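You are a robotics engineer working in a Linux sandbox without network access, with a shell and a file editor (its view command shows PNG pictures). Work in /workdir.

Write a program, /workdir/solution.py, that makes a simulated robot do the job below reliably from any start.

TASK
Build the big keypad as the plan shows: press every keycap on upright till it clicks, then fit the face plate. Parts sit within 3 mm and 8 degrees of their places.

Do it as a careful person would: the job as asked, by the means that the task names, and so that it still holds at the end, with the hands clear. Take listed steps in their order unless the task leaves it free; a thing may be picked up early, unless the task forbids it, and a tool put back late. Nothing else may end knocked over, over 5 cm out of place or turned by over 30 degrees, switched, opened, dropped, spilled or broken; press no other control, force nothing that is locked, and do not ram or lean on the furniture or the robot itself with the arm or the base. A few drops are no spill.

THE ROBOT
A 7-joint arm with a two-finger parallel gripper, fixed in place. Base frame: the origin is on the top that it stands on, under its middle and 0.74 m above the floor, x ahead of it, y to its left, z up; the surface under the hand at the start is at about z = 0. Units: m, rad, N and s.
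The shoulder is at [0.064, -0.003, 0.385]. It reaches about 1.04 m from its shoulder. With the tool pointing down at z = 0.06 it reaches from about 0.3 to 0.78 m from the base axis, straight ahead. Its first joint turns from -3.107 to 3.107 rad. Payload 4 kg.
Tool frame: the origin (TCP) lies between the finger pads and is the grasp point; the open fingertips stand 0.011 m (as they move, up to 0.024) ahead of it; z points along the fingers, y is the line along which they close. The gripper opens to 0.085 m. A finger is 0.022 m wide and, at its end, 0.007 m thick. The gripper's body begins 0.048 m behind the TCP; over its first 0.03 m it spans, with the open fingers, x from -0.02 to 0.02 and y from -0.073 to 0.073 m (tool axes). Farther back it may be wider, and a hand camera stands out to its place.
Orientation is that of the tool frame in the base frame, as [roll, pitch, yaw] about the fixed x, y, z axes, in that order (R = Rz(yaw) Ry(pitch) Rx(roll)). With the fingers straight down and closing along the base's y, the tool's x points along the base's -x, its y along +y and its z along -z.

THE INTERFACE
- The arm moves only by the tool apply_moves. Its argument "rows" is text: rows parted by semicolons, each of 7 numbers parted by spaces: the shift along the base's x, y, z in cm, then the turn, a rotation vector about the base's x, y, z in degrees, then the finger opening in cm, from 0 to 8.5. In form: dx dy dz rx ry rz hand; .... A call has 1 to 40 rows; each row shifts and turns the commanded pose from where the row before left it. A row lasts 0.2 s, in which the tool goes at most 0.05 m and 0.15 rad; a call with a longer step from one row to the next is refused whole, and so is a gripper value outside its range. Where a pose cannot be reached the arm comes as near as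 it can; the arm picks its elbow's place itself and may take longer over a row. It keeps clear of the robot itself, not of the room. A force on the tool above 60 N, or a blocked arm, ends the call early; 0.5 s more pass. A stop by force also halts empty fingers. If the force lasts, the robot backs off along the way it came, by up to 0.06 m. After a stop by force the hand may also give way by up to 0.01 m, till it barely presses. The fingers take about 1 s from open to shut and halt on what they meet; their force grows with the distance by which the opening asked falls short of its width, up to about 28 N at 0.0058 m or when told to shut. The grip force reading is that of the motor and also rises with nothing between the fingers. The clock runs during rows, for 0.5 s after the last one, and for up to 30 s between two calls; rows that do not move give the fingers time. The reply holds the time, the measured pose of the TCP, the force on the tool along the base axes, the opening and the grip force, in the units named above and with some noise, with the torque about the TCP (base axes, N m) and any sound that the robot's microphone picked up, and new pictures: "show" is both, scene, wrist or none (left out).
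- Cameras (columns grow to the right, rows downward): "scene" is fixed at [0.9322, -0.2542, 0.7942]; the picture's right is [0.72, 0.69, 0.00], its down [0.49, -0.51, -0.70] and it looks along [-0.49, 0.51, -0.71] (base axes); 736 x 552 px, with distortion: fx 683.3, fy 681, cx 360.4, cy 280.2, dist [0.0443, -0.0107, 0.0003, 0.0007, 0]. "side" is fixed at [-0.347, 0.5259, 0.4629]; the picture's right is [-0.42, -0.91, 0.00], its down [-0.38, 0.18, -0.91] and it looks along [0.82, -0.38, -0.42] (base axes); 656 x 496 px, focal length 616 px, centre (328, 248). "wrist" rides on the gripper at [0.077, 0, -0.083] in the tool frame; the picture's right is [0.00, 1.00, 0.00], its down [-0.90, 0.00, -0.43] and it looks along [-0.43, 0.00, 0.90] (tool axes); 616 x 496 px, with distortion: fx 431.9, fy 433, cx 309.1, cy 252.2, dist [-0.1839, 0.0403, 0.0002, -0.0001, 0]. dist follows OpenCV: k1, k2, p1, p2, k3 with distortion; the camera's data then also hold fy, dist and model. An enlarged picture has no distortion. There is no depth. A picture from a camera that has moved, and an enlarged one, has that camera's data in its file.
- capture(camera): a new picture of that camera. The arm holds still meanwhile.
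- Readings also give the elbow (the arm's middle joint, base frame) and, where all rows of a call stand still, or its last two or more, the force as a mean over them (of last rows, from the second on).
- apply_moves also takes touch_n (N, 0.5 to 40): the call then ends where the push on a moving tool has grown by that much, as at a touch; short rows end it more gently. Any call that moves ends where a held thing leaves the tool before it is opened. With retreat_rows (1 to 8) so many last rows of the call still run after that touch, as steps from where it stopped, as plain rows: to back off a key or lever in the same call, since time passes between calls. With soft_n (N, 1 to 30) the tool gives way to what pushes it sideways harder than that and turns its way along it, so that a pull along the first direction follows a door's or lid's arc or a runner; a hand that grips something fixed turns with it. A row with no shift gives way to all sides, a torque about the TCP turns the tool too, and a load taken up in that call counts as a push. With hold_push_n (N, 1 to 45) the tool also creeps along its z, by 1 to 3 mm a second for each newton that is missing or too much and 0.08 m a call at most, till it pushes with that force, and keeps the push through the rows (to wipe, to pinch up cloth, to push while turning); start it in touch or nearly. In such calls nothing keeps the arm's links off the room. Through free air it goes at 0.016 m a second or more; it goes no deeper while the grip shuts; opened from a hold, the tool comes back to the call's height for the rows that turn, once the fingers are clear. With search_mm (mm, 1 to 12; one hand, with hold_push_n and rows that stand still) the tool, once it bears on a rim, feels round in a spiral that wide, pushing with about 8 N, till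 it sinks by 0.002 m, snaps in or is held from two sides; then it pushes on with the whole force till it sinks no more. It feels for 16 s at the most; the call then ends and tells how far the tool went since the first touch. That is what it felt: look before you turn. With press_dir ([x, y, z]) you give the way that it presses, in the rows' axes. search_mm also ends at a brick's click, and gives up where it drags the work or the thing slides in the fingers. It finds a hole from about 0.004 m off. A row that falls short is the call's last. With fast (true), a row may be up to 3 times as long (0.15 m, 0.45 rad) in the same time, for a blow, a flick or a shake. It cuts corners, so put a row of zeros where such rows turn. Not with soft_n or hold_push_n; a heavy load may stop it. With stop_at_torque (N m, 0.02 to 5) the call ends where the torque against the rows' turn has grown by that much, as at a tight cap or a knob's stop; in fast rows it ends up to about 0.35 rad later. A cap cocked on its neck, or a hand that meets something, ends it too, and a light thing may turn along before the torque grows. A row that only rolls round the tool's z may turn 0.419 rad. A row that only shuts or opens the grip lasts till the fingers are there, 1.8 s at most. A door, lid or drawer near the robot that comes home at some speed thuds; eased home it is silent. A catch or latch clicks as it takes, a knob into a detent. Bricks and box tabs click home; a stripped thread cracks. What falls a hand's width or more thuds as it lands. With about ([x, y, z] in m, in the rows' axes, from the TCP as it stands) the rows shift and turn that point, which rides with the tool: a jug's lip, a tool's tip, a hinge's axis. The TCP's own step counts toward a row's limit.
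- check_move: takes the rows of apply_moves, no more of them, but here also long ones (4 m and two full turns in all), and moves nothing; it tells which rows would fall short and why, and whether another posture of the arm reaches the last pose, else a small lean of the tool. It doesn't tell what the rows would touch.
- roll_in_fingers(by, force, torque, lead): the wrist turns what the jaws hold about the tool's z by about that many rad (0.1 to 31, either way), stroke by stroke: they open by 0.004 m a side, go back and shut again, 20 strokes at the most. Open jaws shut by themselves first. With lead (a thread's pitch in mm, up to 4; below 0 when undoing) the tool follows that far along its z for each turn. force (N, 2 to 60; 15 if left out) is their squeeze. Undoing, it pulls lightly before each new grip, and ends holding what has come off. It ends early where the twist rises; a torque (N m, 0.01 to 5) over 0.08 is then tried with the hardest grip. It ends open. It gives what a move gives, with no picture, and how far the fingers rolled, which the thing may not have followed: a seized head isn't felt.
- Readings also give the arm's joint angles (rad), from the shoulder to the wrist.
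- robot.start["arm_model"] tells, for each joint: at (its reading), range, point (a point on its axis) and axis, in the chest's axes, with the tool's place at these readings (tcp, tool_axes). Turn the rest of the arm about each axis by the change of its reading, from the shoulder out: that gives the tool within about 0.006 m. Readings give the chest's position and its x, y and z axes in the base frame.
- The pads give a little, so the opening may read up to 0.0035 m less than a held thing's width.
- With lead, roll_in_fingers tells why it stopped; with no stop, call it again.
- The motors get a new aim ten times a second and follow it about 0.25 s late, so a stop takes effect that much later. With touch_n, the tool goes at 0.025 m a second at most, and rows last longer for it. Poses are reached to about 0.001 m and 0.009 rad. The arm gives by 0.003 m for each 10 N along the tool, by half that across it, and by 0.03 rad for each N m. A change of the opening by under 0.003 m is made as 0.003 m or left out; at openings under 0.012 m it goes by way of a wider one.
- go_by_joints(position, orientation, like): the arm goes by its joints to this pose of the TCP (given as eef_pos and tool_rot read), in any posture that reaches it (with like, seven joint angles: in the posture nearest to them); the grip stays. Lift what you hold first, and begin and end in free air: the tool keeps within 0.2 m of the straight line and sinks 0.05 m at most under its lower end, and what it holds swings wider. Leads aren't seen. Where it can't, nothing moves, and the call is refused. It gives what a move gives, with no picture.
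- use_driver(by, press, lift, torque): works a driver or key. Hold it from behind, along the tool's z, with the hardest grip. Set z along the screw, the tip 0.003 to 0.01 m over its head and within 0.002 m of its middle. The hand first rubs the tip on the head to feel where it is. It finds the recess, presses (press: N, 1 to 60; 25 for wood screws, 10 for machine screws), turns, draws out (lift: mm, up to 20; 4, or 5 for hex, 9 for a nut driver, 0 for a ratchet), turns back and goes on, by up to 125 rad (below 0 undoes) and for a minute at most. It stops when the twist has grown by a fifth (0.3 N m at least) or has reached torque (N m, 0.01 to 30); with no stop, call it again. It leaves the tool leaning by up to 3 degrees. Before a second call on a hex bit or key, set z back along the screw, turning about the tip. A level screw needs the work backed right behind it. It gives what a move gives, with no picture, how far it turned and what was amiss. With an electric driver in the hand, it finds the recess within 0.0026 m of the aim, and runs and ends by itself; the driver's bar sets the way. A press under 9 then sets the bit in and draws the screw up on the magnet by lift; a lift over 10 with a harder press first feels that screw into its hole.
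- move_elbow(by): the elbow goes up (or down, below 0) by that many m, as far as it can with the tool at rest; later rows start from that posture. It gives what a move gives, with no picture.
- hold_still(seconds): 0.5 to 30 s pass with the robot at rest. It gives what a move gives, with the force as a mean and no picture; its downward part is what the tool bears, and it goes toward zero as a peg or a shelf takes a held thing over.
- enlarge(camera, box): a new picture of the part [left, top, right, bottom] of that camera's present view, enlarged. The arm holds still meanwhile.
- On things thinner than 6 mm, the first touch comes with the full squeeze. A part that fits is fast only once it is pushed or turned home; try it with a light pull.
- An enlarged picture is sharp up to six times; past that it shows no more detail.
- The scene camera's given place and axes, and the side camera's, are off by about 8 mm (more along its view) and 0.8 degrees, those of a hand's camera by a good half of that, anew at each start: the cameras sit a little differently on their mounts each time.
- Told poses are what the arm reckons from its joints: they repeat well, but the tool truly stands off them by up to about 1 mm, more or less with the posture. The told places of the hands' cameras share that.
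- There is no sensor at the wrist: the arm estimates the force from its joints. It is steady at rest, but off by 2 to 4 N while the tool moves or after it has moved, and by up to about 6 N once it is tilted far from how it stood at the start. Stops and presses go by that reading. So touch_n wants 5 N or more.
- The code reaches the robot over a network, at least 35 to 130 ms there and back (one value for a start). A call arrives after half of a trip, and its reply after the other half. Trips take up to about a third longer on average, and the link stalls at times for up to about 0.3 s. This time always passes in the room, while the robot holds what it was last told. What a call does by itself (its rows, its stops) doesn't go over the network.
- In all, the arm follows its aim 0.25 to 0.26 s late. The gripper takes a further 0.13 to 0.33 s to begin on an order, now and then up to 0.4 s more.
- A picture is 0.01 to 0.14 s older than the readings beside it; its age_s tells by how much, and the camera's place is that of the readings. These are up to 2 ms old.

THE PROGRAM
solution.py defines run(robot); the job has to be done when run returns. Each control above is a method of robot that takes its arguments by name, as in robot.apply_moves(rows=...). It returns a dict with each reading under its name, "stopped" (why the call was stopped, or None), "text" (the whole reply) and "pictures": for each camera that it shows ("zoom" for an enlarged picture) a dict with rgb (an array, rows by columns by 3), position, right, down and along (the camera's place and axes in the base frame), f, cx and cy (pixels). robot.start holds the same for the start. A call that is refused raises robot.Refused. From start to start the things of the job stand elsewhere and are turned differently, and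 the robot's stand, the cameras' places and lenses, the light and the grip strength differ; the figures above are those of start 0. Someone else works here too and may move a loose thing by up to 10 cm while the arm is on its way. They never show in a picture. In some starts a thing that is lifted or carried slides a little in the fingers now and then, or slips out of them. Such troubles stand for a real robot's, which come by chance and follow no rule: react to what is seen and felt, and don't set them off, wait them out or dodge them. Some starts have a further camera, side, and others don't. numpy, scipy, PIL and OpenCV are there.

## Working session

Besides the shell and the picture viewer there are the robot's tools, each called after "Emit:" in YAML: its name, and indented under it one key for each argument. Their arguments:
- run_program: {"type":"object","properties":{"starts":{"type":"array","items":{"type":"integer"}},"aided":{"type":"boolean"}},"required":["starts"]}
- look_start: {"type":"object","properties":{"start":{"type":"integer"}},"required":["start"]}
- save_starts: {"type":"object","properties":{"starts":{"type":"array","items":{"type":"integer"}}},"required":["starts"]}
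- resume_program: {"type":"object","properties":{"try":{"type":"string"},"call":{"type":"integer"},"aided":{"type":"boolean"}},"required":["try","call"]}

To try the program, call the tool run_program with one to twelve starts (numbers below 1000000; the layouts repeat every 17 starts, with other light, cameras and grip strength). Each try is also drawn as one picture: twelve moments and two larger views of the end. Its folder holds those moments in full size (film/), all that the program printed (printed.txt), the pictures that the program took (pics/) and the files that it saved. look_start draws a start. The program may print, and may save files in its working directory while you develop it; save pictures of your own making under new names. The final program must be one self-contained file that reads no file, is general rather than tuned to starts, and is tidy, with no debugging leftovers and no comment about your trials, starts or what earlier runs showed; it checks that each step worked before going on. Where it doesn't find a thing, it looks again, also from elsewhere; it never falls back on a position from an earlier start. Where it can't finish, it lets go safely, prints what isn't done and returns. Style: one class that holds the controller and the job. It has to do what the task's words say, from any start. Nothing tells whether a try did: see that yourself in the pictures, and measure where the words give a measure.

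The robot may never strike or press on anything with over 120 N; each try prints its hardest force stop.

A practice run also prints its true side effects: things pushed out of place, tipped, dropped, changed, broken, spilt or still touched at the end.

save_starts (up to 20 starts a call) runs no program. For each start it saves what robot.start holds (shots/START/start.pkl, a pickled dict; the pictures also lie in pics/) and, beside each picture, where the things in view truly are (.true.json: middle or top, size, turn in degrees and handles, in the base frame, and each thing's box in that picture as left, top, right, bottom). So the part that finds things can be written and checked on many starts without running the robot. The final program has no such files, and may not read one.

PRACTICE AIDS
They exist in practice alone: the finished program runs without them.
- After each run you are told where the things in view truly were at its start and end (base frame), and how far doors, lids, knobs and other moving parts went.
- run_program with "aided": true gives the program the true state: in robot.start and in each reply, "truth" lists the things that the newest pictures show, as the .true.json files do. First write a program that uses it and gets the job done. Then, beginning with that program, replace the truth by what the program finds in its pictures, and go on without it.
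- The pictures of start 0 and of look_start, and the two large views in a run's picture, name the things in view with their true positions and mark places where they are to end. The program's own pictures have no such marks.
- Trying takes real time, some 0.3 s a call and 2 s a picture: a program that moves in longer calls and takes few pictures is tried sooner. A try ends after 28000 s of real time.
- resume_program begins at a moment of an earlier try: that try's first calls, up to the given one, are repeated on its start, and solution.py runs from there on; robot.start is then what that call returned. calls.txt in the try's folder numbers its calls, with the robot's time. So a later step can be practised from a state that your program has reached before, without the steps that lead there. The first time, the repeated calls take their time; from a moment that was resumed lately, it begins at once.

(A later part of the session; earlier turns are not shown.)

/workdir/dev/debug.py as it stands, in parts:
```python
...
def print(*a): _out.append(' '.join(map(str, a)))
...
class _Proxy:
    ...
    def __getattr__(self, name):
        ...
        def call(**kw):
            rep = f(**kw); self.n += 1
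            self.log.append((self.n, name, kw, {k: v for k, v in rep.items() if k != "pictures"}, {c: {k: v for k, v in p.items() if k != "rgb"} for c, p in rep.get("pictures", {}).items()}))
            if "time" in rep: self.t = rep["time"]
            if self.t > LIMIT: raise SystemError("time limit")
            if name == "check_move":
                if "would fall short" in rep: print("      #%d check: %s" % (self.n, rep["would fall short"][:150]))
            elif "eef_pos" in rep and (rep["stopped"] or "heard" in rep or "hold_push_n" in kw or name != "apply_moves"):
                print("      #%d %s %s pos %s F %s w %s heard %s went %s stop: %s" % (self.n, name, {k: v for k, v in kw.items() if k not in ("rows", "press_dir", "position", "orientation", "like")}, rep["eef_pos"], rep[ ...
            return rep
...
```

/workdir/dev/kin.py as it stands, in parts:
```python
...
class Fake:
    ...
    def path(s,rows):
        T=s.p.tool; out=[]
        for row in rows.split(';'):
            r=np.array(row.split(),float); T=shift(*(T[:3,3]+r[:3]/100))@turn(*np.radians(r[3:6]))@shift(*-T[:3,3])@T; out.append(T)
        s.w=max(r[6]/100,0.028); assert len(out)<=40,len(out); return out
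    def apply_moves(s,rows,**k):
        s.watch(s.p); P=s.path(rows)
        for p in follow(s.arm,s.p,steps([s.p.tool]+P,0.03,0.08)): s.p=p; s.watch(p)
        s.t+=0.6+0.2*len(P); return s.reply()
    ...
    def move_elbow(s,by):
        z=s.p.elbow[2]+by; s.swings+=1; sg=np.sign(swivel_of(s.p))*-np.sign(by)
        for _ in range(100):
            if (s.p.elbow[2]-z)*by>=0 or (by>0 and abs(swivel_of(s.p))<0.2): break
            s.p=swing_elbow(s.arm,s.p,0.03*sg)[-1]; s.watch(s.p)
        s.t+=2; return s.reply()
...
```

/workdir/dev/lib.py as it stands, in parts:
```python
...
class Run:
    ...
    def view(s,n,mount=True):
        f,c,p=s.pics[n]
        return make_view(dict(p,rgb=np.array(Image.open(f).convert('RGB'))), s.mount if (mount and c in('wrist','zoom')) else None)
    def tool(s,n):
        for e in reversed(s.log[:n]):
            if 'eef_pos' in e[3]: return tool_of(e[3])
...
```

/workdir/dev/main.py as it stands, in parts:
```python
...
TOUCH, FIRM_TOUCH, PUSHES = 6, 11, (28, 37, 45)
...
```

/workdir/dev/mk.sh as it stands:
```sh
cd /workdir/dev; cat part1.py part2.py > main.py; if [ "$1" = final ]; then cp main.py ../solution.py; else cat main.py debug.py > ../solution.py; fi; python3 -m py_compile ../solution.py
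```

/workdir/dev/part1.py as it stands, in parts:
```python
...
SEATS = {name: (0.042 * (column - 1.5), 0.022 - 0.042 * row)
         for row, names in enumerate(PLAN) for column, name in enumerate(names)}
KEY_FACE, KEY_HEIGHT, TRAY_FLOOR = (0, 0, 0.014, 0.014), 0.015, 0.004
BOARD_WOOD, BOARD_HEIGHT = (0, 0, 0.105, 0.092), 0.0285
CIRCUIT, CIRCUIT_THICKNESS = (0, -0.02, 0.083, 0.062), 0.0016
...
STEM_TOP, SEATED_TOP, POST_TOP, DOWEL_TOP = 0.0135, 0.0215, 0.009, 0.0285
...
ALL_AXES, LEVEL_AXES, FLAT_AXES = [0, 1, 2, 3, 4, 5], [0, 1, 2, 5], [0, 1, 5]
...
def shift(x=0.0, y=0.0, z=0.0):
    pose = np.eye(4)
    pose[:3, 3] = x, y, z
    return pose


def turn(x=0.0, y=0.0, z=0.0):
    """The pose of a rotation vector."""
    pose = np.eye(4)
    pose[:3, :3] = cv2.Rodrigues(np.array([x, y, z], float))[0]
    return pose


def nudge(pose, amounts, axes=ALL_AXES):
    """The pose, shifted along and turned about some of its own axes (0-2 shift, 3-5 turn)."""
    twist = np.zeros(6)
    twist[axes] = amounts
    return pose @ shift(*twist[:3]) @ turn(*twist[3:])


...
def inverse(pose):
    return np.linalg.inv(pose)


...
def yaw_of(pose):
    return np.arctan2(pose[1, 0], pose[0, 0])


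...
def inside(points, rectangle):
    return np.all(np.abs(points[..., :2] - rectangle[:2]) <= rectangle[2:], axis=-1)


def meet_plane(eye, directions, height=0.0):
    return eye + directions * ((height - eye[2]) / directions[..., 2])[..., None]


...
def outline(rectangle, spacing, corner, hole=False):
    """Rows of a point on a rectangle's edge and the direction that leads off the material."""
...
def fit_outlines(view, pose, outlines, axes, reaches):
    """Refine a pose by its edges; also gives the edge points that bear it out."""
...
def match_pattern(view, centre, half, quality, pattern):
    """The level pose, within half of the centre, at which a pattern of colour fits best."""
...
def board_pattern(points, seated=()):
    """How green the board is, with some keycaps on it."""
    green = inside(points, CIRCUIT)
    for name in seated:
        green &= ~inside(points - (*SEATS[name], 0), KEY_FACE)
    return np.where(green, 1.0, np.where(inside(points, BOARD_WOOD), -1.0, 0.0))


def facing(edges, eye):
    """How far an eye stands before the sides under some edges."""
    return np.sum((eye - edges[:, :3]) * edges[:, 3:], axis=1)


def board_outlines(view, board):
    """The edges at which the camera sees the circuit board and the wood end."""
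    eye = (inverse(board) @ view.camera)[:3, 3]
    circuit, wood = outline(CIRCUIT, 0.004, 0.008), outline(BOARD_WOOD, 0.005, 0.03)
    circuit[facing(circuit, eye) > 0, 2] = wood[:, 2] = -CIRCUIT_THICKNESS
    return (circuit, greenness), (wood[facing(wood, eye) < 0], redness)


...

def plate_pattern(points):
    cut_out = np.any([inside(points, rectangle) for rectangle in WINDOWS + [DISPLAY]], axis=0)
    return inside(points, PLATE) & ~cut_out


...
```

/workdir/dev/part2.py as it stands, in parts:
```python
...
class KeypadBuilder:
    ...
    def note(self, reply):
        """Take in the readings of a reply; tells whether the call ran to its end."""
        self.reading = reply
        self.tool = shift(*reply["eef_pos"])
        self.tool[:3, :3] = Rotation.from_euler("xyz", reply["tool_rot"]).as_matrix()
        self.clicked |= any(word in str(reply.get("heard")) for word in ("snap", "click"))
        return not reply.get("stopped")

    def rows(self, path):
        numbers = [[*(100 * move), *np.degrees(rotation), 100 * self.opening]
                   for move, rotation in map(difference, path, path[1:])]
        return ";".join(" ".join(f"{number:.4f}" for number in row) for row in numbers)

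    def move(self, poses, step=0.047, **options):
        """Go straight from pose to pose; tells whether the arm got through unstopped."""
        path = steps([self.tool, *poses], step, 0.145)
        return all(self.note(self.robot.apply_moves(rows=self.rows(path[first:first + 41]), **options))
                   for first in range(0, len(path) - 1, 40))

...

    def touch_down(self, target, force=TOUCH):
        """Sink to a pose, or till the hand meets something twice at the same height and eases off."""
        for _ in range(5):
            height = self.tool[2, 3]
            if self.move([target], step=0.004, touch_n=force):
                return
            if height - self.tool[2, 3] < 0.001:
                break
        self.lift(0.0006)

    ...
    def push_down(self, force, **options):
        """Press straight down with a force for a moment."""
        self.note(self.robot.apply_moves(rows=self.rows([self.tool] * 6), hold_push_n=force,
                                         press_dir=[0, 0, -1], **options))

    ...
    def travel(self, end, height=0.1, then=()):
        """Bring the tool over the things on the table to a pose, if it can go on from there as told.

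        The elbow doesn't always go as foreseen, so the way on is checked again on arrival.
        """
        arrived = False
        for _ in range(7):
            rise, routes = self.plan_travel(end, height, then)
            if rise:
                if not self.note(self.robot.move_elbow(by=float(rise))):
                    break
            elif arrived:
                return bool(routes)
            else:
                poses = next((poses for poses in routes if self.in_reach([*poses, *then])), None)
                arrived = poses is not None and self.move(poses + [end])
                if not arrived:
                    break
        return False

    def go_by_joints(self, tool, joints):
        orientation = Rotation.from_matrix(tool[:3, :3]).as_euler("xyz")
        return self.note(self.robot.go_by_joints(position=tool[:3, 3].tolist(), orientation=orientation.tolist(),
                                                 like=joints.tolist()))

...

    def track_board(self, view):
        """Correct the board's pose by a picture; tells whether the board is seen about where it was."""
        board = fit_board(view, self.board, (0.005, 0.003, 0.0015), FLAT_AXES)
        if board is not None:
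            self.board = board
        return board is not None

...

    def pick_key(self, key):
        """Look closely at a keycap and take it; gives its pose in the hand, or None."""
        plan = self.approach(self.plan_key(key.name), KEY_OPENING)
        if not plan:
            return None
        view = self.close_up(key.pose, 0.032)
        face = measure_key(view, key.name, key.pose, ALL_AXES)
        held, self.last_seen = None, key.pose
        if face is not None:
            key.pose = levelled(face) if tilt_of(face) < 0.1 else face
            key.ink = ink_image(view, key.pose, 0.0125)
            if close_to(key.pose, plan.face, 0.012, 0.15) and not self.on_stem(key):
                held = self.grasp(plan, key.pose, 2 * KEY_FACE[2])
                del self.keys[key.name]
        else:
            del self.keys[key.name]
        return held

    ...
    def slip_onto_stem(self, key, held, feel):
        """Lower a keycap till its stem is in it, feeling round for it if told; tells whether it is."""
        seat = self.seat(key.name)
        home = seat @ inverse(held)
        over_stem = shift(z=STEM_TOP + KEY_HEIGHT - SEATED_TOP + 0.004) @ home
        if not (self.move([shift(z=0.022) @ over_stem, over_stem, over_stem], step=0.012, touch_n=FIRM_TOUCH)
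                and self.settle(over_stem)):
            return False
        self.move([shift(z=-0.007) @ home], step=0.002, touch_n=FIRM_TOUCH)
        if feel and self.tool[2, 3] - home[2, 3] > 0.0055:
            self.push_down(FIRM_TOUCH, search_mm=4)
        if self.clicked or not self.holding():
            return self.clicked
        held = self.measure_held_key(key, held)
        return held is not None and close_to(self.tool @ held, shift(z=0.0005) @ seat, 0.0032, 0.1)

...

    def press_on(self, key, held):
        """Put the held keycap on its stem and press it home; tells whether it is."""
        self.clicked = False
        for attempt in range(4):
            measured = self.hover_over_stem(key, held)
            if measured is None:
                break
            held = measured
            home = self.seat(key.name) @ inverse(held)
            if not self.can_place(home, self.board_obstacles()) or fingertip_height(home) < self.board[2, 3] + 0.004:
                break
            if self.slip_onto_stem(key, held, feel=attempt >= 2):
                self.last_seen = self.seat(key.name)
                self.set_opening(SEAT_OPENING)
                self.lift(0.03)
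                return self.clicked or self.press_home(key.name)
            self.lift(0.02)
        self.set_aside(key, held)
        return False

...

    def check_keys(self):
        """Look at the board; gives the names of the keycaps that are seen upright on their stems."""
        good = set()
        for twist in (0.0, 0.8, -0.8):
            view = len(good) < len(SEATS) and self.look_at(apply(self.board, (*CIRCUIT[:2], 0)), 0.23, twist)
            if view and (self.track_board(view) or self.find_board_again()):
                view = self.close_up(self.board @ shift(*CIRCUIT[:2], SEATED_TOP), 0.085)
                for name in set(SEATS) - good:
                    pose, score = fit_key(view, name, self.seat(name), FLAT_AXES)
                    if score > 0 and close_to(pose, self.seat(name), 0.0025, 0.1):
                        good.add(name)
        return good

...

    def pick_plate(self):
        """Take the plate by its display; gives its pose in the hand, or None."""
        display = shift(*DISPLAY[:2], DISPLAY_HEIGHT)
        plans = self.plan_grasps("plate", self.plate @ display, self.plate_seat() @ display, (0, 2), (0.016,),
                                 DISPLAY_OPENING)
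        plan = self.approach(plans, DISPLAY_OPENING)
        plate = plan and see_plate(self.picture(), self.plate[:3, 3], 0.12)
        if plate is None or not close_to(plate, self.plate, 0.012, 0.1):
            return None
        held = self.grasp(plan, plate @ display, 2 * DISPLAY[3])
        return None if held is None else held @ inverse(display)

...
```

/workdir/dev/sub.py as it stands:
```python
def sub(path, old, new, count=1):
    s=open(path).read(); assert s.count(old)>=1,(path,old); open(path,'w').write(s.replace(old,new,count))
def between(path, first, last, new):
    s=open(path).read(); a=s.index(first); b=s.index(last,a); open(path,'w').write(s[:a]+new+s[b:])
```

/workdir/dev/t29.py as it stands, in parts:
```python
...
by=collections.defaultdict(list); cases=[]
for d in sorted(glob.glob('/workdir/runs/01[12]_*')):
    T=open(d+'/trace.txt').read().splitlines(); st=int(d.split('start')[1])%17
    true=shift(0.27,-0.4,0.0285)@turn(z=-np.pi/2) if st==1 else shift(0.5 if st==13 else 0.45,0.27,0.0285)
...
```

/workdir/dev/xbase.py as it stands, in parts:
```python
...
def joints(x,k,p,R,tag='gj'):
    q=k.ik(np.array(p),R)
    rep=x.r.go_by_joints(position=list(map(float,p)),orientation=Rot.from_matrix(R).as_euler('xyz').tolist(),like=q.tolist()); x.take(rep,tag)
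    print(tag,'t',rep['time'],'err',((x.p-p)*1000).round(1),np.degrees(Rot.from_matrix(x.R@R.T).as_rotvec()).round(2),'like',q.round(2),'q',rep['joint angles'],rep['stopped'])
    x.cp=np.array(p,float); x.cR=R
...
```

View /workdir/view/m.png

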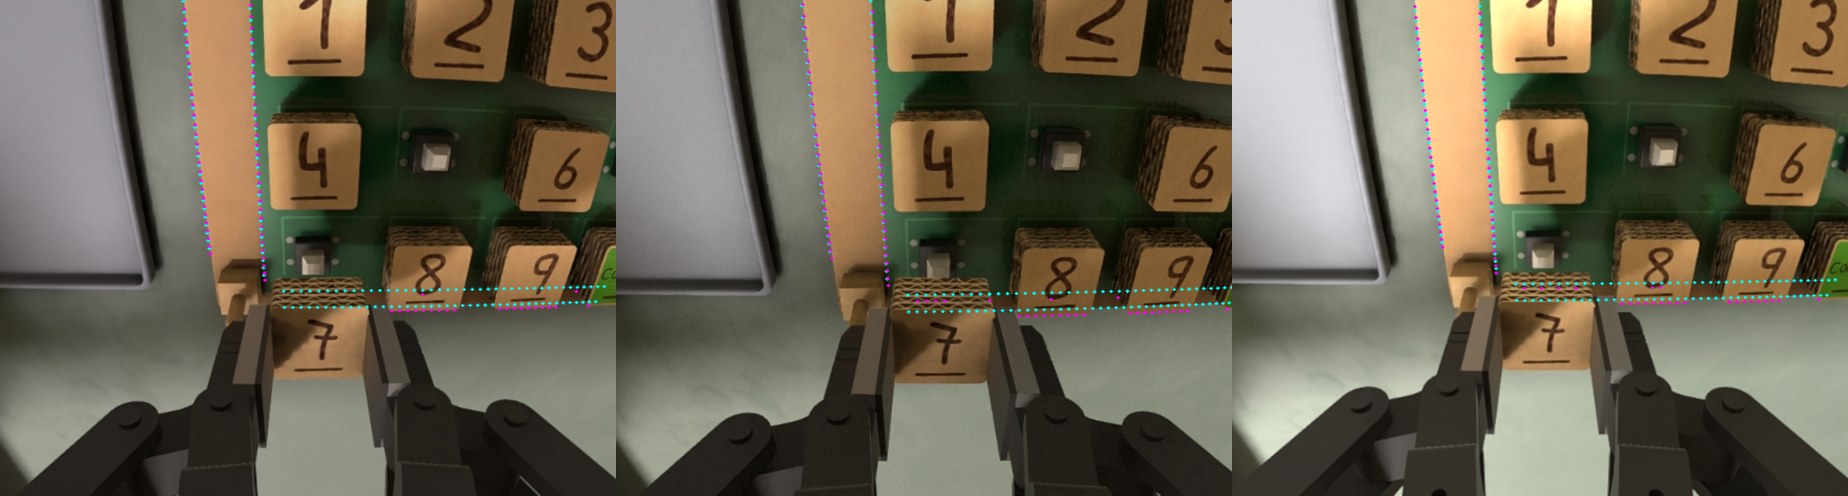

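```bash
cd /workdir/dev; python3 - <<'E'
from sub import *
between('part1.py','def board_outlines(','def plate_pattern(','''def board_outlines(view, board, seated=()):
    """The edges at which the camera sees the circuit board, the wood and the seated keycaps end."""
    eye = (inverse(board) @ view.camera)[:3, 3]

    def unhidden(edges):
        for name, depth in product(seated, (0, KEY_HEIGHT / 2, KEY_HEIGHT)):
            crossings = meet_plane(eye, edges[:, :3] - eye, SEATED_TOP - depth)
            edges = edges[~inside(crossings, (*SEATS[name], 0.017, 0.017))]
        return edges

    circuit, wood = outline(CIRCUIT, 0.004, 0.008), outline(BOARD_WOOD, 0.005, 0.03)
    circuit[facing(circuit, eye) > 0, 2] = wood[:, 2] = -CIRCUIT_THICKNESS
    outlines = [(unhidden(circuit), greenness), (unhidden(wood[facing(wood, eye) < 0]), redness)]
    for name in seated:
        face = outline(KEY_FACE, 0.005, 0.004) + (*SEATS[name], SEATED_TOP, 0, 0, 0)
        outlines.append((face[facing(face, eye) < 0], brightness))
    return [(edges, quality) for edges, quality in outlines if len(edges)]


def fit_board(view, board, reaches, axes, seated):
    """Refine the board's pose; None unless enough of its long and short edges bear it out."""
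    board, confirmed = fit_outlines(view, board, board_outlines(view, board, seated), axes, reaches)
    counts = np.abs(confirmed[:, 3:5]).sum(0)
    return board if counts.min() >= 8 and np.sum(confirmed[:, 2] <= 0) >= 25 else None


def see_board(view, centre, half, seated=()):
    """The pose of the board, if the picture shows it within half of the centre."""
    board = match_pattern(view, centre, half, greenness, lambda points: board_pattern(points, seated))
    return fit_board(view, board, (0.008, 0.005, 0.003, 0.0015), LEVEL_AXES, seated)


''')
sub('part2.py','(0.005, 0.003, 0.0015), FLAT_AXES)','(0.005, 0.003, 0.0015), FLAT_AXES, self.seated)')
E
sh mk.sh; cat > t31.py <<'E'
from lib import *
import re, collections
by=collections.defaultdict(list); rng=np.random.default_rng(0); mins=[]
for d in sorted(glob.glob('/workdir/runs/01[12]_*')):
    T=open(d+'/trace.txt').read().splitlines(); st=int(d.split('start')[1])%17; R=Run(os.path.basename(d))
    true=shift(0.27,-0.4,0.0285)@turn(z=-np.pi/2) if st==1 else shift(0.5 if st==13 else 0.45,0.27,0.0285)
    seated=[]; key=None
    for l in T:
        s=l.strip()
        if s.startswith('pick_key'): key=s[9:s.index(':')]
        if s.startswith('press_on') and s.endswith('True'): seated.append(key)
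        if s.startswith('check_keys'): key='check'
        if s.startswith('pick_plate'): key='plate'
        if s.startswith('track_board'):
            n=int(re.search(r'#(\d+)',s).group(1)); v=R.view(n); k=key if len(seated)<12 or key=='plate' else 'check'
            b0=nudge(R.board,rng.normal(size=3)*(0.001,0.001,0.005),FLAT_AXES)
            p,c=fit_outlines(v,b0,board_outlines(v,b0,seated),FLAT_AXES,(0.005,0.003,0.0015))
            mins.append((np.abs(c[:,3:5]).sum(0).min(),np.sum(c[:,2]<=0),k,d[-11:],n))
            xy=SEATS.get(k,(0,0)); e=inverse(true)@p@shift(*xy); by[k].append([*((e[:2,3]-xy)*1e3),np.degrees(yaw_of(e))])
for k in by:
    a=np.array(by[k]); print(k.ljust(8),'mean',a.mean(0).round(1),'sd',a.std(0).round(1),'max',np.abs(a).max(0).round(1))
print(sorted(mins)[:4]); print(sorted(mins,key=lambda m:m[1])[:4])
E
python3 t31.py
```

```text
9        mean [ 0.1 -0.4 -0.3] sd [0.4 0.3 0.3] max [0.9 0.9 0.8]
Confirm  mean [ 0.2 -0.5 -0.3] sd [0.5 0.5 0.3] max [0.9 1.1 0.9]
6        mean [ 0.2 -0.4 -0.4] sd [0.4 0.3 0.3] max [0.9 0.9 0.9]
4        mean [ 0.3 -0.3 -0.4] sd [0.3 0.3 0.3] max [0.8 0.8 0.8]
2        mean [-0.  -0.6 -0.4] sd [0.5 0.4 0.3] max [1.  1.4 0.8]
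1        mean [ 0.5 -0.3 -0.4] sd [0.4 0.2 0.4] max [1.2 0.8 0.9]
7        mean [ 0.2 -0.5 -0.3] sd [0.4 0.4 0.3] max [0.8 1.4 0.9]
3        mean [ 0.2 -0.9 -0.4] sd [0.4 0.3 0.3] max [1.1 1.4 0.9]
Clear    mean [ 0.1 -0.7 -0.3] sd [0.4 0.3 0.3] max [1.  1.4 0.9]
Cancel   mean [ 0.1 -0.8 -0.4] sd [0.3 0.3 0.3] max [0.8 1.3 0.8]
5        mean [ 0.1 -0.7 -0.3] sd [0.5 0.6 0.3] max [1.  1.8 0.9]
8        mean [ 0.2 -0.4 -0.3] sd [0.3 0.4 0.3] max [0.7 0.9 0.9]
check    mean [ 0.1 -0.6 -0.3] sd [0.4 0.4 0.3] max [0.7 1.  0.8]
plate    mean [ 0.2 -0.6 -0.2] sd [0.4 0.5 0.3] max [0.7 1.3 0.7]
[(np.float64(27.0), np.int64(85), 'plate', '/012_start9', 330), (np.float64(28.0), np.int64(65), '7', '/011_start3', 322), (np.float64(29.0), np.int64(80), 'Confirm', '/012_start7', 67), (np.float64(29.0), np.int64(82), 'Confirm', '012_start16', 56)]
[(np.float64(44.0), np.int64(40), '5', '012_start11', 286), (np.float64(32.0), np.int64(44), '7', '012_start14', 236), (np.float64(45.0), np.int64(45), '7', '012_start35', 235), (np.float64(46.0), np.int64(46), '7', '/011_start6', 234)]
```

```bash
cd /workdir/dev; python3 - <<'E'
from sub import *
sub('part2.py','''        self.move([shift(z=-0.007) @ home], step=0.002, touch_n=FIRM_TOUCH)
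''','''        self.touch_down(shift(z=-0.007) @ home, FIRM_TOUCH, step=0.002)
''')
sub('part2.py','def touch_down(self, target, force=TOUCH):','def touch_down(self, target, force=TOUCH, step=0.004):')
sub('part2.py','if self.move([target], step=0.004, touch_n=force):','if self.move([target], step=step, touch_n=force):')
sub('part2.py','''    def rows(self, path):''','''    def command(self, control, **arguments):
        """Move the arm by one of the robot's controls; tells whether the call ran to its end."""
        try:
            return self.note(control(**arguments))
        except self.robot.Refused:
            return False

    def rows(self, path):''')
sub('part2.py','''self.note(self.robot.apply_moves(rows=self.rows(path[first:first + 41]), **options))''','''self.command(self.robot.apply_moves, rows=self.rows(path[first:first + 41]), **options)''')
sub('part2.py','''        self.note(self.robot.apply_moves(rows=self.rows([self.tool] * 6), hold_push_n=force,
                                         press_dir=[0, 0, -1], **options))''','''        self.command(self.robot.apply_moves, rows=self.rows([self.tool] * 6), hold_push_n=force,
                     press_dir=[0, 0, -1], **options)''')
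sub('part2.py','self.note(self.robot.move_elbow(by=float(rise)))','self.command(self.robot.move_elbow, by=float(rise))')
sub('part2.py','''        return self.note(self.robot.go_by_joints(position=tool[:3, 3].tolist(), orientation=orientation.tolist(),
                                                 like=joints.tolist()))''','''        self.command(self.robot.go_by_joints, position=tool[:3, 3].tolist(), orientation=orientation.tolist(),
                     like=joints.tolist())''')
sub('debug.py','''            rep = f(**kw); self.n += 1''','''            try: rep = f(**kw)
            except self.Refused as e: print("EXC refused", name, str(e)[:150]); raise
            self.n += 1''')
E
sh mk.sh
```

```text
(no output)
```

Emit:
run_program:
  starts: [100,101,102,103,104,105,106,107,108,109,110,111]

```text
start 100: the program ran to its end; ended at 519 s after 362 calls; force stops 0; side effects: none; picture: runs/013_start100/film.png
truly, at the start (base frame, m): face plate middle [0.709, 0.324, 0.018], turned -2.0 degrees; number keycap middle [0.09, 0.239, 0.012], turned 8.0 degrees; clear keycap middle [0.15, 0.239, 0.012], turned -5.0 degrees; number keycap middle [0.21, 0.239, 0.012], turned 84.0 degrees; number keycap middle [0.27, 0.239, 0.012], turned -12.0 degrees; number keycap middle [0.09, 0.311, 0.012], turned -6.0 degrees; number keycap middle [0.15, 0.311, 0.012], turned -88.0 degrees; confirm keycap middle [0.21, 0.311, 0.012], turned 4.0 degrees; number keycap middle [0.27, 0.311, 0.012], turned 14.0 degrees; number keycap middle [0.613, 0.192, 0.012], turned -9.0 degrees; number keycap middle [0.877, 0.261, 0.008], turned -121.0 degrees; cancel keycap middle [0.776, 0.176, 0.012], turned 119.0 degrees; number keycap middle [0.869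, 0.156, 0.008], turned -92.0 degrees; small keycap tray middle [0.18, 0.275, 0.006], turned 0.0 degrees; yellow t-shirt middle [-0.128, 0.416, 0.032], its own corners (two of the hem, then the upper outer ends) [[-0.049, 0.42, 0.001], [-0.121, 0.412, 0.001], [-0.177, 0.514, 0.001], [-0.073, 0.339, 0.001]], the middle of its top edge [-0.212, 0.438, 0.005], 20% lying open; switch board middle [0.45, 0.27, 0.029], turned 0.0 degrees
truly, at the end (base frame, m): face plate middle [0.451, 0.268, 0.052], turned 0.0 degrees; number keycap middle [0.387, 0.207, 0.042], turned 1.0 degrees; clear keycap middle [0.513, 0.249, 0.042], turned 0.0 degrees; number keycap middle [0.429, 0.291, 0.042], turned 0.0 degrees; number keycap middle [0.471, 0.207, 0.042], turned 0.0 degrees; number keycap middle [0.387, 0.249, 0.042], turned 0.0 degrees; number keycap middle [0.387, 0.291, 0.042], turned 0.0 degrees; confirm keycap middle [0.513, 0.207, 0.042], turned 0.0 degrees; number keycap middle [0.471, 0.249, 0.042], turned 0.0 degrees; number keycap middle [0.471, 0.291, 0.042], turned 0.0 degrees; number keycap middle [0.429, 0.207, 0.042], turned 0.0 degrees; cancel keycap middle [0.513, 0.291, 0.042], turned 0.0 degrees; number keycap middle [0.429, 0.249, 0.042], turned 0.0 degrees; switch board middle [0.45, 0.269, 0.029], turned 0.0 degrees; small keycap tray middle [0.18, 0.275, 0.006], turned 0.0 degrees; keypad plan middle [0.488, 0.563, 0.133], turned 1.0 degrees
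The keypad is built. cpu 32 t 519

start 101: the program ran to its end; ended at 487 s after 344 calls; force stops 0; side effects: none; picture: runs/013_start101/film.png
truly, at the start (base frame, m): face plate middle [0.721, 0.335, 0.018], turned -1.0 degrees; number keycap middle [0.09, 0.239, 0.012], turned 8.0 degrees; clear keycap middle [0.15, 0.239, 0.012], turned -5.0 degrees; number keycap middle [0.21, 0.239, 0.012], turned 84.0 degrees; number keycap middle [0.27, 0.239, 0.012], turned -12.0 degrees; number keycap middle [0.09, 0.311, 0.012], turned -6.0 degrees; number keycap middle [0.15, 0.311, 0.012], turned -88.0 degrees; confirm keycap middle [0.21, 0.311, 0.012], turned 4.0 degrees; number keycap middle [0.27, 0.311, 0.012], turned 14.0 degrees; number keycap middle [0.629, 0.2, 0.012], turned -8.0 degrees; number keycap middle [0.689, 0.199, 0.012], turned 5.0 degrees; cancel keycap middle [0.754, 0.18, 0.012], turned 122.0 degrees; number keycap middle [0.809, 0.198, 0.012], turned 92.0 degrees; switch board middle [0.45, 0.27, 0.029], turned 0.0 degrees; large keycap tray middle [0.721, 0.301, 0.006], turned -1.0 degrees; red plug middle [0.905, 0.192, 0.006], turned -9.0 degrees
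truly, at the end (base frame, m): face plate middle [0.451, 0.269, 0.052], turned 0.0 degrees; number keycap middle [0.387, 0.208, 0.042], turned 0.0 degrees; clear keycap middle [0.513, 0.249, 0.042], turned 0.0 degrees; number keycap middle [0.429, 0.291, 0.042], turned 0.0 degrees; number keycap middle [0.471, 0.207, 0.042], turned 0.0 degrees; number keycap middle [0.387, 0.25, 0.042], turned 0.0 degrees; number keycap middle [0.387, 0.292, 0.042], turned 0.0 degrees; confirm keycap middle [0.513, 0.207, 0.042], turned 0.0 degrees; number keycap middle [0.471, 0.249, 0.042], turned 0.0 degrees; number keycap middle [0.471, 0.291, 0.042], turned 0.0 degrees; number keycap middle [0.429, 0.207, 0.042], turned 0.0 degrees; cancel keycap middle [0.513, 0.291, 0.042], turned 0.0 degrees; number keycap middle [0.429, 0.249, 0.042], turned 0.0 degrees; switch board middle [0.45, 0.269, 0.029], turned 0.0 degrees; small keycap tray middle [0.18, 0.275, 0.006], turned 0.0 degrees; keypad plan middle [0.45, 0.57, 0.133], turned 0.0 degrees
The keypad is built. cpu 37 t 486

start 102: the program ran to its end; ended at 449 s after 321 calls; force stops 0; side effects: none; picture: runs/013_start102/film.png
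truly, at the start (base frame, m): face plate middle [0.712, 0.33, 0.018], turned 0.0 degrees; number keycap middle [0.09, 0.239, 0.012], turned 8.0 degrees; clear keycap middle [0.15, 0.239, 0.012], turned -5.0 degrees; number keycap middle [0.21, 0.239, 0.012], turned 84.0 degrees; number keycap middle [0.27, 0.239, 0.012], turned -12.0 degrees; number keycap middle [0.09, 0.311, 0.012], turned -6.0 degrees; number keycap middle [0.15, 0.311, 0.012], turned -88.0 degrees; confirm keycap middle [0.21, 0.311, 0.012], turned 4.0 degrees; number keycap middle [0.27, 0.311, 0.012], turned 14.0 degrees; number keycap middle [0.621, 0.195, 0.012], turned -7.0 degrees; number keycap middle [0.681, 0.194, 0.012], turned 6.0 degrees; cancel keycap middle [0.741, 0.194, 0.012], turned -3.0 degrees; number keycap middle [0.801, 0.193, 0.012], turned 93.0 degrees; keypad plan middle [0.439, 0.555, 0.133], turned 0.0 degrees; switch board middle [0.45, 0.27, 0.029], turned 0.0 degrees; small keycap tray middle [0.18, 0.275, 0.006], turned 0.0 degrees
truly, at the end (base frame, m): face plate middle [0.449, 0.267, 0.052], turned 0.0 degrees; number keycap middle [0.386, 0.206, 0.042], turned 0.0 degrees; clear keycap middle [0.512, 0.247, 0.042], turned 0.0 degrees; number keycap middle [0.428, 0.29, 0.042], turned 0.0 degrees; number keycap middle [0.47, 0.206, 0.042], turned 0.0 degrees; number keycap middle [0.386, 0.248, 0.042], turned 0.0 degrees; number keycap middle [0.386, 0.29, 0.042], turned 0.0 degrees; confirm keycap middle [0.512, 0.205, 0.042], turned 0.0 degrees; number keycap middle [0.47, 0.248, 0.042], turned 0.0 degrees; number keycap middle [0.47, 0.29, 0.042], turned 0.0 degrees; number keycap middle [0.428, 0.206, 0.042], turned 0.0 degrees; cancel keycap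 middle [0.512, 0.289, 0.042], turned 0.0 degrees; number keycap middle [0.428, 0.248, 0.042], turned -1.0 degrees; switch board middle [0.449, 0.268, 0.029], turned 0.0 degrees; small keycap tray middle [0.18, 0.275, 0.006], turned 0.0 degrees; keypad plan middle [0.439, 0.555, 0.133], turned 0.0 degrees
The keypad is built. cpu 33 t 449

start 103: the program ran to its end; ended at 474 s after 345 calls; force stops 0; side effects: none; picture: runs/013_start103/film.png
truly, at the start (base frame, m): face plate middle [0.328, -0.67, 0.018], turned -89.0 degrees; number keycap middle [0.239, -0.04, 0.012], turned -82.0 degrees; clear keycap middle [0.239, -0.1, 0.012], turned -95.0 degrees; number keycap middle [0.239, -0.16, 0.012], turned -6.0 degrees; number keycap middle [0.239, -0.22, 0.012], turned -102.0 degrees; number keycap middle [0.311, -0.04, 0.012], turned -96.0 degrees; number keycap middle [0.311, -0.1, 0.012], turned -178.0 degrees; confirm keycap middle [0.311, -0.16, 0.012], turned -86.0 degrees; number keycap middle [0.311, -0.22, 0.012], turned -76.0 degrees; number keycap middle [0.19, -0.583, 0.012], turned -96.0 degrees; number keycap middle [0.191, -0.643, 0.012], turned -83.0 degrees; cancel keycap middle [0.192, -0.703, 0.012], turned -92.0 degrees; number keycap middle [0.194, -0.763, 0.012], turned 4.0 degrees; switch board middle [0.27, -0.4, 0.029], turned -90.0 degrees; large keycap tray middle [0.294, -0.671, 0.006], turned -89.0 degrees
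truly, at the end (base frame, m): face plate middle [0.27, -0.401, 0.052], turned -90.0 degrees; number keycap middle [0.208, -0.337, 0.042], turned -90.0 degrees; clear keycap middle [0.25, -0.463, 0.042], turned -90.0 degrees; number keycap middle [0.292, -0.379, 0.042], turned -90.0 degrees; number keycap middle [0.208, -0.421, 0.042], turned -90.0 degrees; number keycap middle [0.25, -0.337, 0.042], turned -90.0 degrees; number keycap middle [0.292, -0.337, 0.042], turned -90.0 degrees; confirm keycap middle [0.208, -0.463, 0.042], turned -90.0 degrees; number keycap middle [0.25, -0.421, 0.042], turned -90.0 degrees; number keycap middle [0.292, -0.421, 0.042], turned -90.0 degrees; number keycap middle [0.208, -0.379, 0.042], turned -90.0 degrees; cancel keycap middle [0.292, -0.463, 0.042], turned -90.0 degrees; number keycap middle [0.25, -0.379, 0.042], turned -89.0 degrees; switch board middle [0.27, -0.4, 0.029], turned -90.0 degrees; small keycap tray middle [0.275, -0.13, 0.006], turned -90.0 degrees; keypad plan middle [0.558, -0.387, 0.133], turned -90.0 degrees
The keypad is built. cpu 33 t 474

start 104: the program ran to its end; ended at 485 s after 343 calls; force stops 0; side effects: none; picture: runs/013_start104/film.png
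truly, at the start (base frame, m): face plate middle [0.724, 0.333, 0.018], turned -3.0 degrees; number keycap middle [0.09, 0.239, 0.012], turned 8.0 degrees; clear keycap middle [0.15, 0.239, 0.012], turned -5.0 degrees; number keycap middle [0.21, 0.239, 0.012], turned 84.0 degrees; number keycap middle [0.27, 0.239, 0.012], turned -12.0 degrees; number keycap middle [0.09, 0.311, 0.012], turned -6.0 degrees; number keycap middle [0.15, 0.311, 0.012], turned -88.0 degrees; confirm keycap middle [0.21, 0.311, 0.012], turned 4.0 degrees; number keycap middle [0.27, 0.311, 0.012], turned 14.0 degrees; number keycap middle [0.626, 0.203, 0.012], turned -10.0 degrees; number keycap middle [0.686, 0.199, 0.012], turned 3.0 degrees; cancel keycap middle [0.746, 0.196, 0.012], turned -6.0 degrees; number keycap middle [0.806, 0.192, 0.012], turned 90.0 degrees
truly, at the end (base frame, m): face plate middle [0.45, 0.269, 0.052], turned 0.0 degrees; number keycap middle [0.386, 0.208, 0.042], turned 1.0 degrees; clear keycap middle [0.513, 0.249, 0.042], turned -1.0 degrees; number keycap middle [0.429, 0.291, 0.042], turned 0.0 degrees; number keycap middle [0.47, 0.207, 0.042], turned 0.0 degrees; number keycap middle [0.387, 0.25, 0.042], turned 0.0 degrees; number keycap middle [0.387, 0.292, 0.042], turned 0.0 degrees; confirm keycap middle [0.512, 0.207, 0.042], turned 0.0 degrees; number keycap middle [0.471, 0.249, 0.042], turned -1.0 degrees; number keycap middle [0.471, 0.291, 0.042], turned 0.0 degrees; number keycap middle [0.428, 0.207, 0.042], turned 0.0 degrees; cancel keycap middle [0.513, 0.291, 0.042], turned 0.0 degrees; number keycap middle [0.429, 0.249, 0.042], turned 0.0 degrees; switch board middle [0.45, 0.269, 0.029], turned 0.0 degrees; small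 keycap tray middle [0.18, 0.275, 0.006], turned 0.0 degrees; keypad plan middle [0.441, 0.566, 0.133], turned 0.0 degrees
The keypad is built. cpu 39 t 484

start 105: the program ran to its end; ended at 478 s after 345 calls; force stops 0; side effects: none; picture: runs/013_start105/film.png
truly, at the start (base frame, m): face plate middle [0.719, 0.345, 0.018], turned -1.0 degrees; number keycap middle [0.09, 0.243, 0.012], turned 6.0 degrees; clear keycap middle [0.15, 0.241, 0.012], turned -7.0 degrees; number keycap middle [0.209, 0.238, 0.012], turned 82.0 degrees; number keycap middle [0.269, 0.236, 0.012], turned -14.0 degrees; number keycap middle [0.092, 0.315, 0.012], turned -8.0 degrees; number keycap middle [0.152, 0.313, 0.012], turned -90.0 degrees; confirm keycap middle [0.212, 0.31, 0.012], turned 2.0 degrees; number keycap middle [0.272, 0.308, 0.012], turned 12.0 degrees; number keycap middle [0.628, 0.21, 0.012], turned -8.0 degrees; number keycap middle [0.681, 0.219, 0.012], turned -83.0 degrees; cancel keycap middle [0.759, 0.19, 0.012], turned -148.0 degrees; number keycap middle [0.82, 0.22, 0.012], turned 28.0 degrees; switch board middle [0.45, 0.27, 0.029], turned 0.0 degrees; keypad plan middle [0.45, 0.57, 0.133], turned 0.0 degrees; large keycap tray middle [0.719, 0.311, 0.006], turned -1.0 degrees
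truly, at the end (base frame, m): face plate middle [0.451, 0.269, 0.052], turned 0.0 degrees; number keycap middle [0.386, 0.208, 0.042], turned 0.0 degrees; clear keycap middle [0.513, 0.249, 0.042], turned 0.0 degrees; number keycap middle [0.429, 0.291, 0.042], turned 0.0 degrees; number keycap middle [0.47, 0.207, 0.042], turned 0.0 degrees; number keycap middle [0.387, 0.25, 0.042], turned 0.0 degrees; number keycap middle [0.387, 0.292, 0.042], turned 0.0 degrees; confirm keycap middle [0.512, 0.207, 0.042], turned 0.0 degrees; number keycap middle [0.471, 0.249, 0.042], turned 0.0 degrees; number keycap middle [0.471, 0.291, 0.042], turned 0.0 degrees; number keycap middle [0.428, 0.207, 0.042], turned 0.0 degrees; cancel keycap middle [0.513, 0.291, 0.042], turned 0.0 degrees; number keycap middle [0.429, 0.249, 0.042], turned 0.0 degrees; switch board middle [0.45, 0.269, 0.029], turned 0.0 degrees; small keycap tray middle [0.181, 0.275, 0.006], turned -2.0 degrees; keypad plan middle [0.45, 0.57, 0.133], turned 0.0 degrees
The keypad is built. cpu 36 t 478

start 106: the program ran to its end; ended at 520 s after 363 calls; force stops 0; side effects: none; picture: runs/013_start106/film.png
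truly, at the start (base frame, m): face plate middle [0.722, 0.324, 0.018], turned 1.0 degrees; number keycap middle [0.09, 0.239, 0.012], turned 8.0 degrees; clear keycap middle [0.15, 0.239, 0.012], turned -5.0 degrees; number keycap middle [0.21, 0.239, 0.012], turned 84.0 degrees; number keycap middle [0.27, 0.239, 0.012], turned -12.0 degrees; number keycap middle [0.09, 0.311, 0.012], turned -6.0 degrees; number keycap middle [0.15, 0.311, 0.012], turned -88.0 degrees; confirm keycap middle [0.21, 0.311, 0.012], turned 4.0 degrees; number keycap middle [0.27, 0.311, 0.012], turned 14.0 degrees; number keycap middle [0.634, 0.187, 0.012], turned -6.0 degrees; number keycap middle [0.692, 0.174, 0.012], turned -153.0 degrees; cancel keycap middle [0.754, 0.189, 0.012], turned -2.0 degrees; number keycap middle [0.822, 0.171, 0.012], turned -22.0 degrees; switch board middle [0.45, 0.27, 0.029], turned 0.0 degrees; large keycap tray middle [0.723, 0.29, 0.006], turned 1.0 degrees
truly, at the end (base frame, m): face plate middle [0.45, 0.269, 0.052], turned 0.0 degrees; number keycap middle [0.387, 0.208, 0.042], turned 0.0 degrees; clear keycap middle [0.513, 0.25, 0.042], turned 0.0 degrees; number keycap middle [0.429, 0.292, 0.042], turned 0.0 degrees; number keycap middle [0.471, 0.208, 0.042], turned 0.0 degrees; number keycap middle [0.387, 0.25, 0.042], turned 0.0 degrees; number keycap middle [0.387, 0.292, 0.042], turned 0.0 degrees; confirm keycap middle [0.513, 0.208, 0.042], turned 0.0 degrees; number keycap middle [0.471, 0.25, 0.042], turned 0.0 degrees; number keycap middle [0.471, 0.292, 0.042], turned 0.0 degrees; number keycap middle [0.429, 0.208, 0.042], turned 0.0 degrees; cancel keycap middle [0.513, 0.292, 0.042], turned 0.0 degrees; number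 keycap middle [0.429, 0.25, 0.042], turned 0.0 degrees; switch board middle [0.45, 0.27, 0.029], turned 0.0 degrees; small keycap tray middle [0.18, 0.275, 0.006], turned 0.0 degrees; keypad plan middle [0.413, 0.57, 0.133], turned 0.0 degrees
The keypad is built. cpu 34 t 520

start 107: the program ran to its end; ended at 491 s after 343 calls; force stops 0; side effects: none; picture: runs/013_start107/film.png
truly, at the start (base frame, m): face plate middle [0.72, 0.339, 0.018], turned 0.0 degrees; number keycap middle [0.09, 0.239, 0.012], turned 8.0 degrees; clear keycap middle [0.15, 0.239, 0.012], turned -5.0 degrees; number keycap middle [0.21, 0.239, 0.012], turned 84.0 degrees; number keycap middle [0.27, 0.239, 0.012], turned -12.0 degrees; number keycap middle [0.09, 0.311, 0.012], turned -6.0 degrees; number keycap middle [0.15, 0.311, 0.012], turned -88.0 degrees; confirm keycap middle [0.21, 0.311, 0.012], turned 4.0 degrees; number keycap middle [0.27, 0.311, 0.012], turned 14.0 degrees; number keycap middle [0.63, 0.203, 0.012], turned -7.0 degrees; number keycap middle [0.69, 0.203, 0.012], turned 6.0 degrees; cancel keycap middle [0.75, 0.203, 0.012], turned -3.0 degrees; number keycap middle [0.877, 0.267, 0.008], turned -173.0 degrees; hole punch lever middle [0.877, -0.32, 0.138], turned to -0.0 degrees (shut 0.0, open 16.0); switch board middle [0.45, 0.27, 0.029], turned 0.0 degrees; hole punch middle [0.888, -0.32, 0.099], turned -90.0 degrees
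truly, at the end (base frame, m): face plate middle [0.451, 0.269, 0.052], turned 0.0 degrees; number keycap middle [0.387, 0.207, 0.042], turned 0.0 degrees; clear keycap middle [0.513, 0.249, 0.042], turned 0.0 degrees; number keycap middle [0.429, 0.291, 0.042], turned 0.0 degrees; number keycap middle [0.471, 0.207, 0.042], turned 0.0 degrees; number keycap middle [0.387, 0.249, 0.042], turned 0.0 degrees; number keycap middle [0.387, 0.291, 0.042], turned 0.0 degrees; confirm keycap middle [0.513, 0.207, 0.042], turned 0.0 degrees; number keycap middle [0.471, 0.249, 0.042], turned 0.0 degrees; number keycap middle [0.471, 0.291, 0.042], turned 0.0 degrees; number keycap middle [0.429, 0.207, 0.042], turned 0.0 degrees; cancel keycap middle [0.513, 0.291, 0.042], turned 0.0 degrees; number keycap middle [0.429, 0.249, 0.042], turned 0.0 degrees; switch board middle [0.45, 0.269, 0.029], turned 0.0 degrees; small keycap tray middle [0.18, 0.275, 0.006], turned 0.0 degrees; keypad plan middle [0.451, 0.563, 0.133], turned 0.0 degrees
truly, parts that move: hole punch lever turns from 0 (shut) to 16 (open) degrees: -0 at the start, -0 to -0 on the way, -0 at the end
The keypad is built. cpu 35 t 491

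start 108: the program ran to its end; ended at 499 s after 355 calls; force stops 0; side effects: none; picture: runs/013_start108/film.png
truly, at the start (base frame, m): face plate middle [0.72, 0.339, 0.018], turned 0.0 degrees; number keycap middle [0.09, 0.239, 0.012], turned 8.0 degrees; clear keycap middle [0.15, 0.239, 0.012], turned -5.0 degrees; number keycap middle [0.21, 0.239, 0.012], turned 84.0 degrees; number keycap middle [0.27, 0.239, 0.012], turned -12.0 degrees; number keycap middle [0.09, 0.311, 0.012], turned -6.0 degrees; number keycap middle [0.15, 0.311, 0.012], turned -88.0 degrees; confirm keycap middle [0.21, 0.311, 0.012], turned 4.0 degrees; number keycap middle [0.27, 0.311, 0.012], turned 14.0 degrees; number keycap middle [0.63, 0.203, 0.012], turned -7.0 degrees; number keycap middle [0.69, 0.203, 0.012], turned 6.0 degrees; cancel keycap middle [0.75, 0.203, 0.012], turned -3.0 degrees; number keycap middle [0.854, 0.145, 0.008], turned 123.0 degrees; switch board middle [0.45, 0.27, 0.029], turned 0.0 degrees; small keycap tray middle [0.18, 0.275, 0.006], turned 0.0 degrees; large keycap tray middle [0.72, 0.305, 0.006], turned 0.0 degrees
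truly, at the end (base frame, m): face plate middle [0.451, 0.269, 0.052], turned 0.0 degrees; number keycap middle [0.387, 0.208, 0.042], turned 0.0 degrees; clear keycap middle [0.513, 0.25, 0.042], turned 1.0 degrees; number keycap middle [0.429, 0.292, 0.042], turned 0.0 degrees; number keycap middle [0.471, 0.208, 0.042], turned 0.0 degrees; number keycap middle [0.387, 0.25, 0.042], turned 0.0 degrees; number keycap middle [0.387, 0.292, 0.042], turned 0.0 degrees; confirm keycap middle [0.513, 0.208, 0.042], turned 0.0 degrees; number keycap middle [0.471, 0.25, 0.042], turned 0.0 degrees; number keycap middle [0.471, 0.292, 0.042], turned -1.0 degrees; number keycap middle [0.429, 0.208, 0.042], turned 0.0 degrees; cancel keycap middle [0.513, 0.292, 0.042], turned 0.0 degrees; number keycap middle [0.429, 0.25, 0.042], turned 0.0 degrees; switch board middle [0.45, 0.27, 0.029], turned 0.0 degrees; small keycap tray middle [0.18, 0.275, 0.006], turned 0.0 degrees; keypad plan middle [0.45, 0.57, 0.133], turned 0.0 degrees
The keypad is built. cpu 34 t 499

start 109: the program ran to its end; ended at 504 s after 350 calls; force stops 0; side effects: none; picture: runs/013_start109/film.png
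truly, at the start (base frame, m): face plate middle [0.714, 0.333, 0.018], turned -3.0 degrees; number keycap middle [0.09, 0.239, 0.012], turned 8.0 degrees; clear keycap middle [0.15, 0.239, 0.012], turned -5.0 degrees; number keycap middle [0.21, 0.239, 0.012], turned 84.0 degrees; number keycap middle [0.27, 0.239, 0.012], turned -12.0 degrees; number keycap middle [0.09, 0.311, 0.012], turned -6.0 degrees; number keycap middle [0.15, 0.311, 0.012], turned -88.0 degrees; confirm keycap middle [0.21, 0.311, 0.012], turned 4.0 degrees; number keycap middle [0.27, 0.311, 0.012], turned 14.0 degrees; number keycap middle [0.616, 0.203, 0.012], turned -10.0 degrees; number keycap middle [0.676, 0.199, 0.012], turned 3.0 degrees; cancel keycap middle [0.723, 0.189, 0.012], turned -117.0 degrees; number keycap middle [0.796, 0.192, 0.012], turned 90.0 degrees; small keycap tray middle [0.18, 0.275, 0.006], turned 0.0 degrees; keypad plan middle [0.455, 0.57, 0.133], turned 0.0 degrees; switch board middle [0.45, 0.27, 0.029], turned 0.0 degrees
truly, at the end (base frame, m): face plate middle [0.45, 0.27, 0.052], turned 0.0 degrees; number keycap middle [0.387, 0.207, 0.042], turned 0.0 degrees; clear keycap middle [0.513, 0.25, 0.042], turned -1.0 degrees; number keycap middle [0.429, 0.291, 0.042], turned 0.0 degrees; number keycap middle [0.471, 0.207, 0.042], turned 0.0 degrees; number keycap middle [0.387, 0.249, 0.042], turned 0.0 degrees; number keycap middle [0.387, 0.291, 0.042], turned 0.0 degrees; confirm keycap middle [0.513, 0.208, 0.042], turned 0.0 degrees; number keycap middle [0.471, 0.249, 0.042], turned 0.0 degrees; number keycap middle [0.471, 0.291, 0.042], turned 0.0 degrees; number keycap middle [0.429, 0.207, 0.042], turned 0.0 degrees; cancel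 keycap middle [0.513, 0.292, 0.042], turned 0.0 degrees; number keycap middle [0.429, 0.249, 0.042], turned 0.0 degrees; switch board middle [0.45, 0.269, 0.029], turned 0.0 degrees; small keycap tray middle [0.18, 0.275, 0.006], turned 0.0 degrees; keypad plan middle [0.455, 0.57, 0.133], turned 0.0 degrees
The keypad is built. cpu 34 t 504

start 110: the program ran to its end; ended at 469 s after 347 calls; force stops 0; side effects: none; picture: runs/013_start110/film.png
truly, at the start (base frame, m): face plate middle [0.709, 0.333, 0.018], turned 2.0 degrees; number keycap middle [0.09, 0.239, 0.012], turned 8.0 degrees; clear keycap middle [0.15, 0.239, 0.012], turned -5.0 degrees; number keycap middle [0.21, 0.239, 0.012], turned 84.0 degrees; number keycap middle [0.27, 0.239, 0.012], turned -12.0 degrees; number keycap middle [0.09, 0.311, 0.012], turned -6.0 degrees; number keycap middle [0.15, 0.311, 0.012], turned -88.0 degrees; confirm keycap middle [0.21, 0.311, 0.012], turned 4.0 degrees; number keycap middle [0.27, 0.311, 0.012], turned 14.0 degrees; number keycap middle [0.623, 0.194, 0.012], turned -5.0 degrees; number keycap middle [0.683, 0.196, 0.012], turned 8.0 degrees; cancel keycap middle [0.743, 0.198, 0.012], turned -1.0 degrees; number keycap middle [0.818, 0.194, 0.012], turned -19.0 degrees
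truly, at the end (base frame, m): face plate middle [0.451, 0.268, 0.052], turned 0.0 degrees; number keycap middle [0.387, 0.206, 0.042], turned 0.0 degrees; clear keycap middle [0.513, 0.249, 0.042], turned 0.0 degrees; number keycap middle [0.429, 0.291, 0.042], turned 0.0 degrees; number keycap middle [0.471, 0.207, 0.042], turned 0.0 degrees; number keycap middle [0.387, 0.248, 0.042], turned 0.0 degrees; number keycap middle [0.387, 0.29, 0.042], turned 0.0 degrees; confirm keycap middle [0.513, 0.207, 0.042], turned 0.0 degrees; number keycap middle [0.471, 0.249, 0.042], turned 0.0 degrees; number keycap middle [0.471, 0.291, 0.042], turned 0.0 degrees; number keycap middle [0.429, 0.207, 0.042], turned 0.0 degrees; cancel keycap middle [0.513, 0.291, 0.042], turned 0.0 degrees; number keycap middle [0.429, 0.249, 0.042], turned 0.0 degrees; switch board middle [0.45, 0.269, 0.029], turned 0.0 degrees; small keycap tray middle [0.18, 0.275, 0.006], turned 0.0 degrees; keypad plan middle [0.432, 0.564, 0.133], turned 1.0 degrees
The keypad is built. cpu 39 t 469

start 111: the program ran to its end; ended at 469 s after 342 calls; force stops 0; side effects: none; picture: runs/013_start111/film.png
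truly, at the start (base frame, m): face plate middle [0.725, 0.329, 0.018], turned 1.0 degrees; number keycap middle [0.09, 0.239, 0.012], turned 8.0 degrees; clear keycap middle [0.15, 0.239, 0.012], turned -5.0 degrees; number keycap middle [0.21, 0.239, 0.012], turned 84.0 degrees; number keycap middle [0.27, 0.239, 0.012], turned -12.0 degrees; number keycap middle [0.09, 0.311, 0.012], turned -6.0 degrees; number keycap middle [0.15, 0.311, 0.012], turned -88.0 degrees; confirm keycap middle [0.21, 0.311, 0.012], turned 4.0 degrees; number keycap middle [0.27, 0.311, 0.012], turned 14.0 degrees; number keycap middle [0.638, 0.191, 0.012], turned -6.0 degrees; number keycap middle [0.698, 0.192, 0.012], turned 7.0 degrees; cancel keycap middle [0.758, 0.194, 0.012], turned -2.0 degrees; number keycap middle [0.818, 0.195, 0.012], turned 94.0 degrees; switch board middle [0.45, 0.27, 0.029], turned 0.0 degrees; keypad plan middle [0.48, 0.563, 0.133], turned 2.0 degrees; small keycap tray middle [0.18, 0.275, 0.006], turned 0.0 degrees
truly, at the end (base frame, m): face plate middle [0.451, 0.269, 0.052], turned 0.0 degrees; number keycap middle [0.388, 0.207, 0.042], turned 0.0 degrees; clear keycap middle [0.514, 0.249, 0.042], turned -1.0 degrees; number keycap middle [0.429, 0.291, 0.042], turned 0.0 degrees; number keycap middle [0.472, 0.207, 0.042], turned 0.0 degrees; number keycap middle [0.388, 0.249, 0.042], turned 1.0 degrees; number keycap middle [0.387, 0.291, 0.042], turned 1.0 degrees; confirm keycap middle [0.514, 0.207, 0.042], turned 1.0 degrees; number keycap middle [0.472, 0.249, 0.042], turned 0.0 degrees; number keycap middle [0.471, 0.291, 0.042], turned 0.0 degrees; number keycap middle [0.43, 0.207, 0.042], turned 0.0 degrees; cancel keycap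 middle [0.513, 0.291, 0.042], turned 0.0 degrees; number keycap middle [0.43, 0.249, 0.042], turned 0.0 degrees; switch board middle [0.451, 0.269, 0.029], turned 0.0 degrees; small keycap tray middle [0.18, 0.275, 0.006], turned 0.0 degrees; keypad plan middle [0.48, 0.563, 0.133], turned 2.0 degrees
The keypad is built. cpu 36 t 468
```

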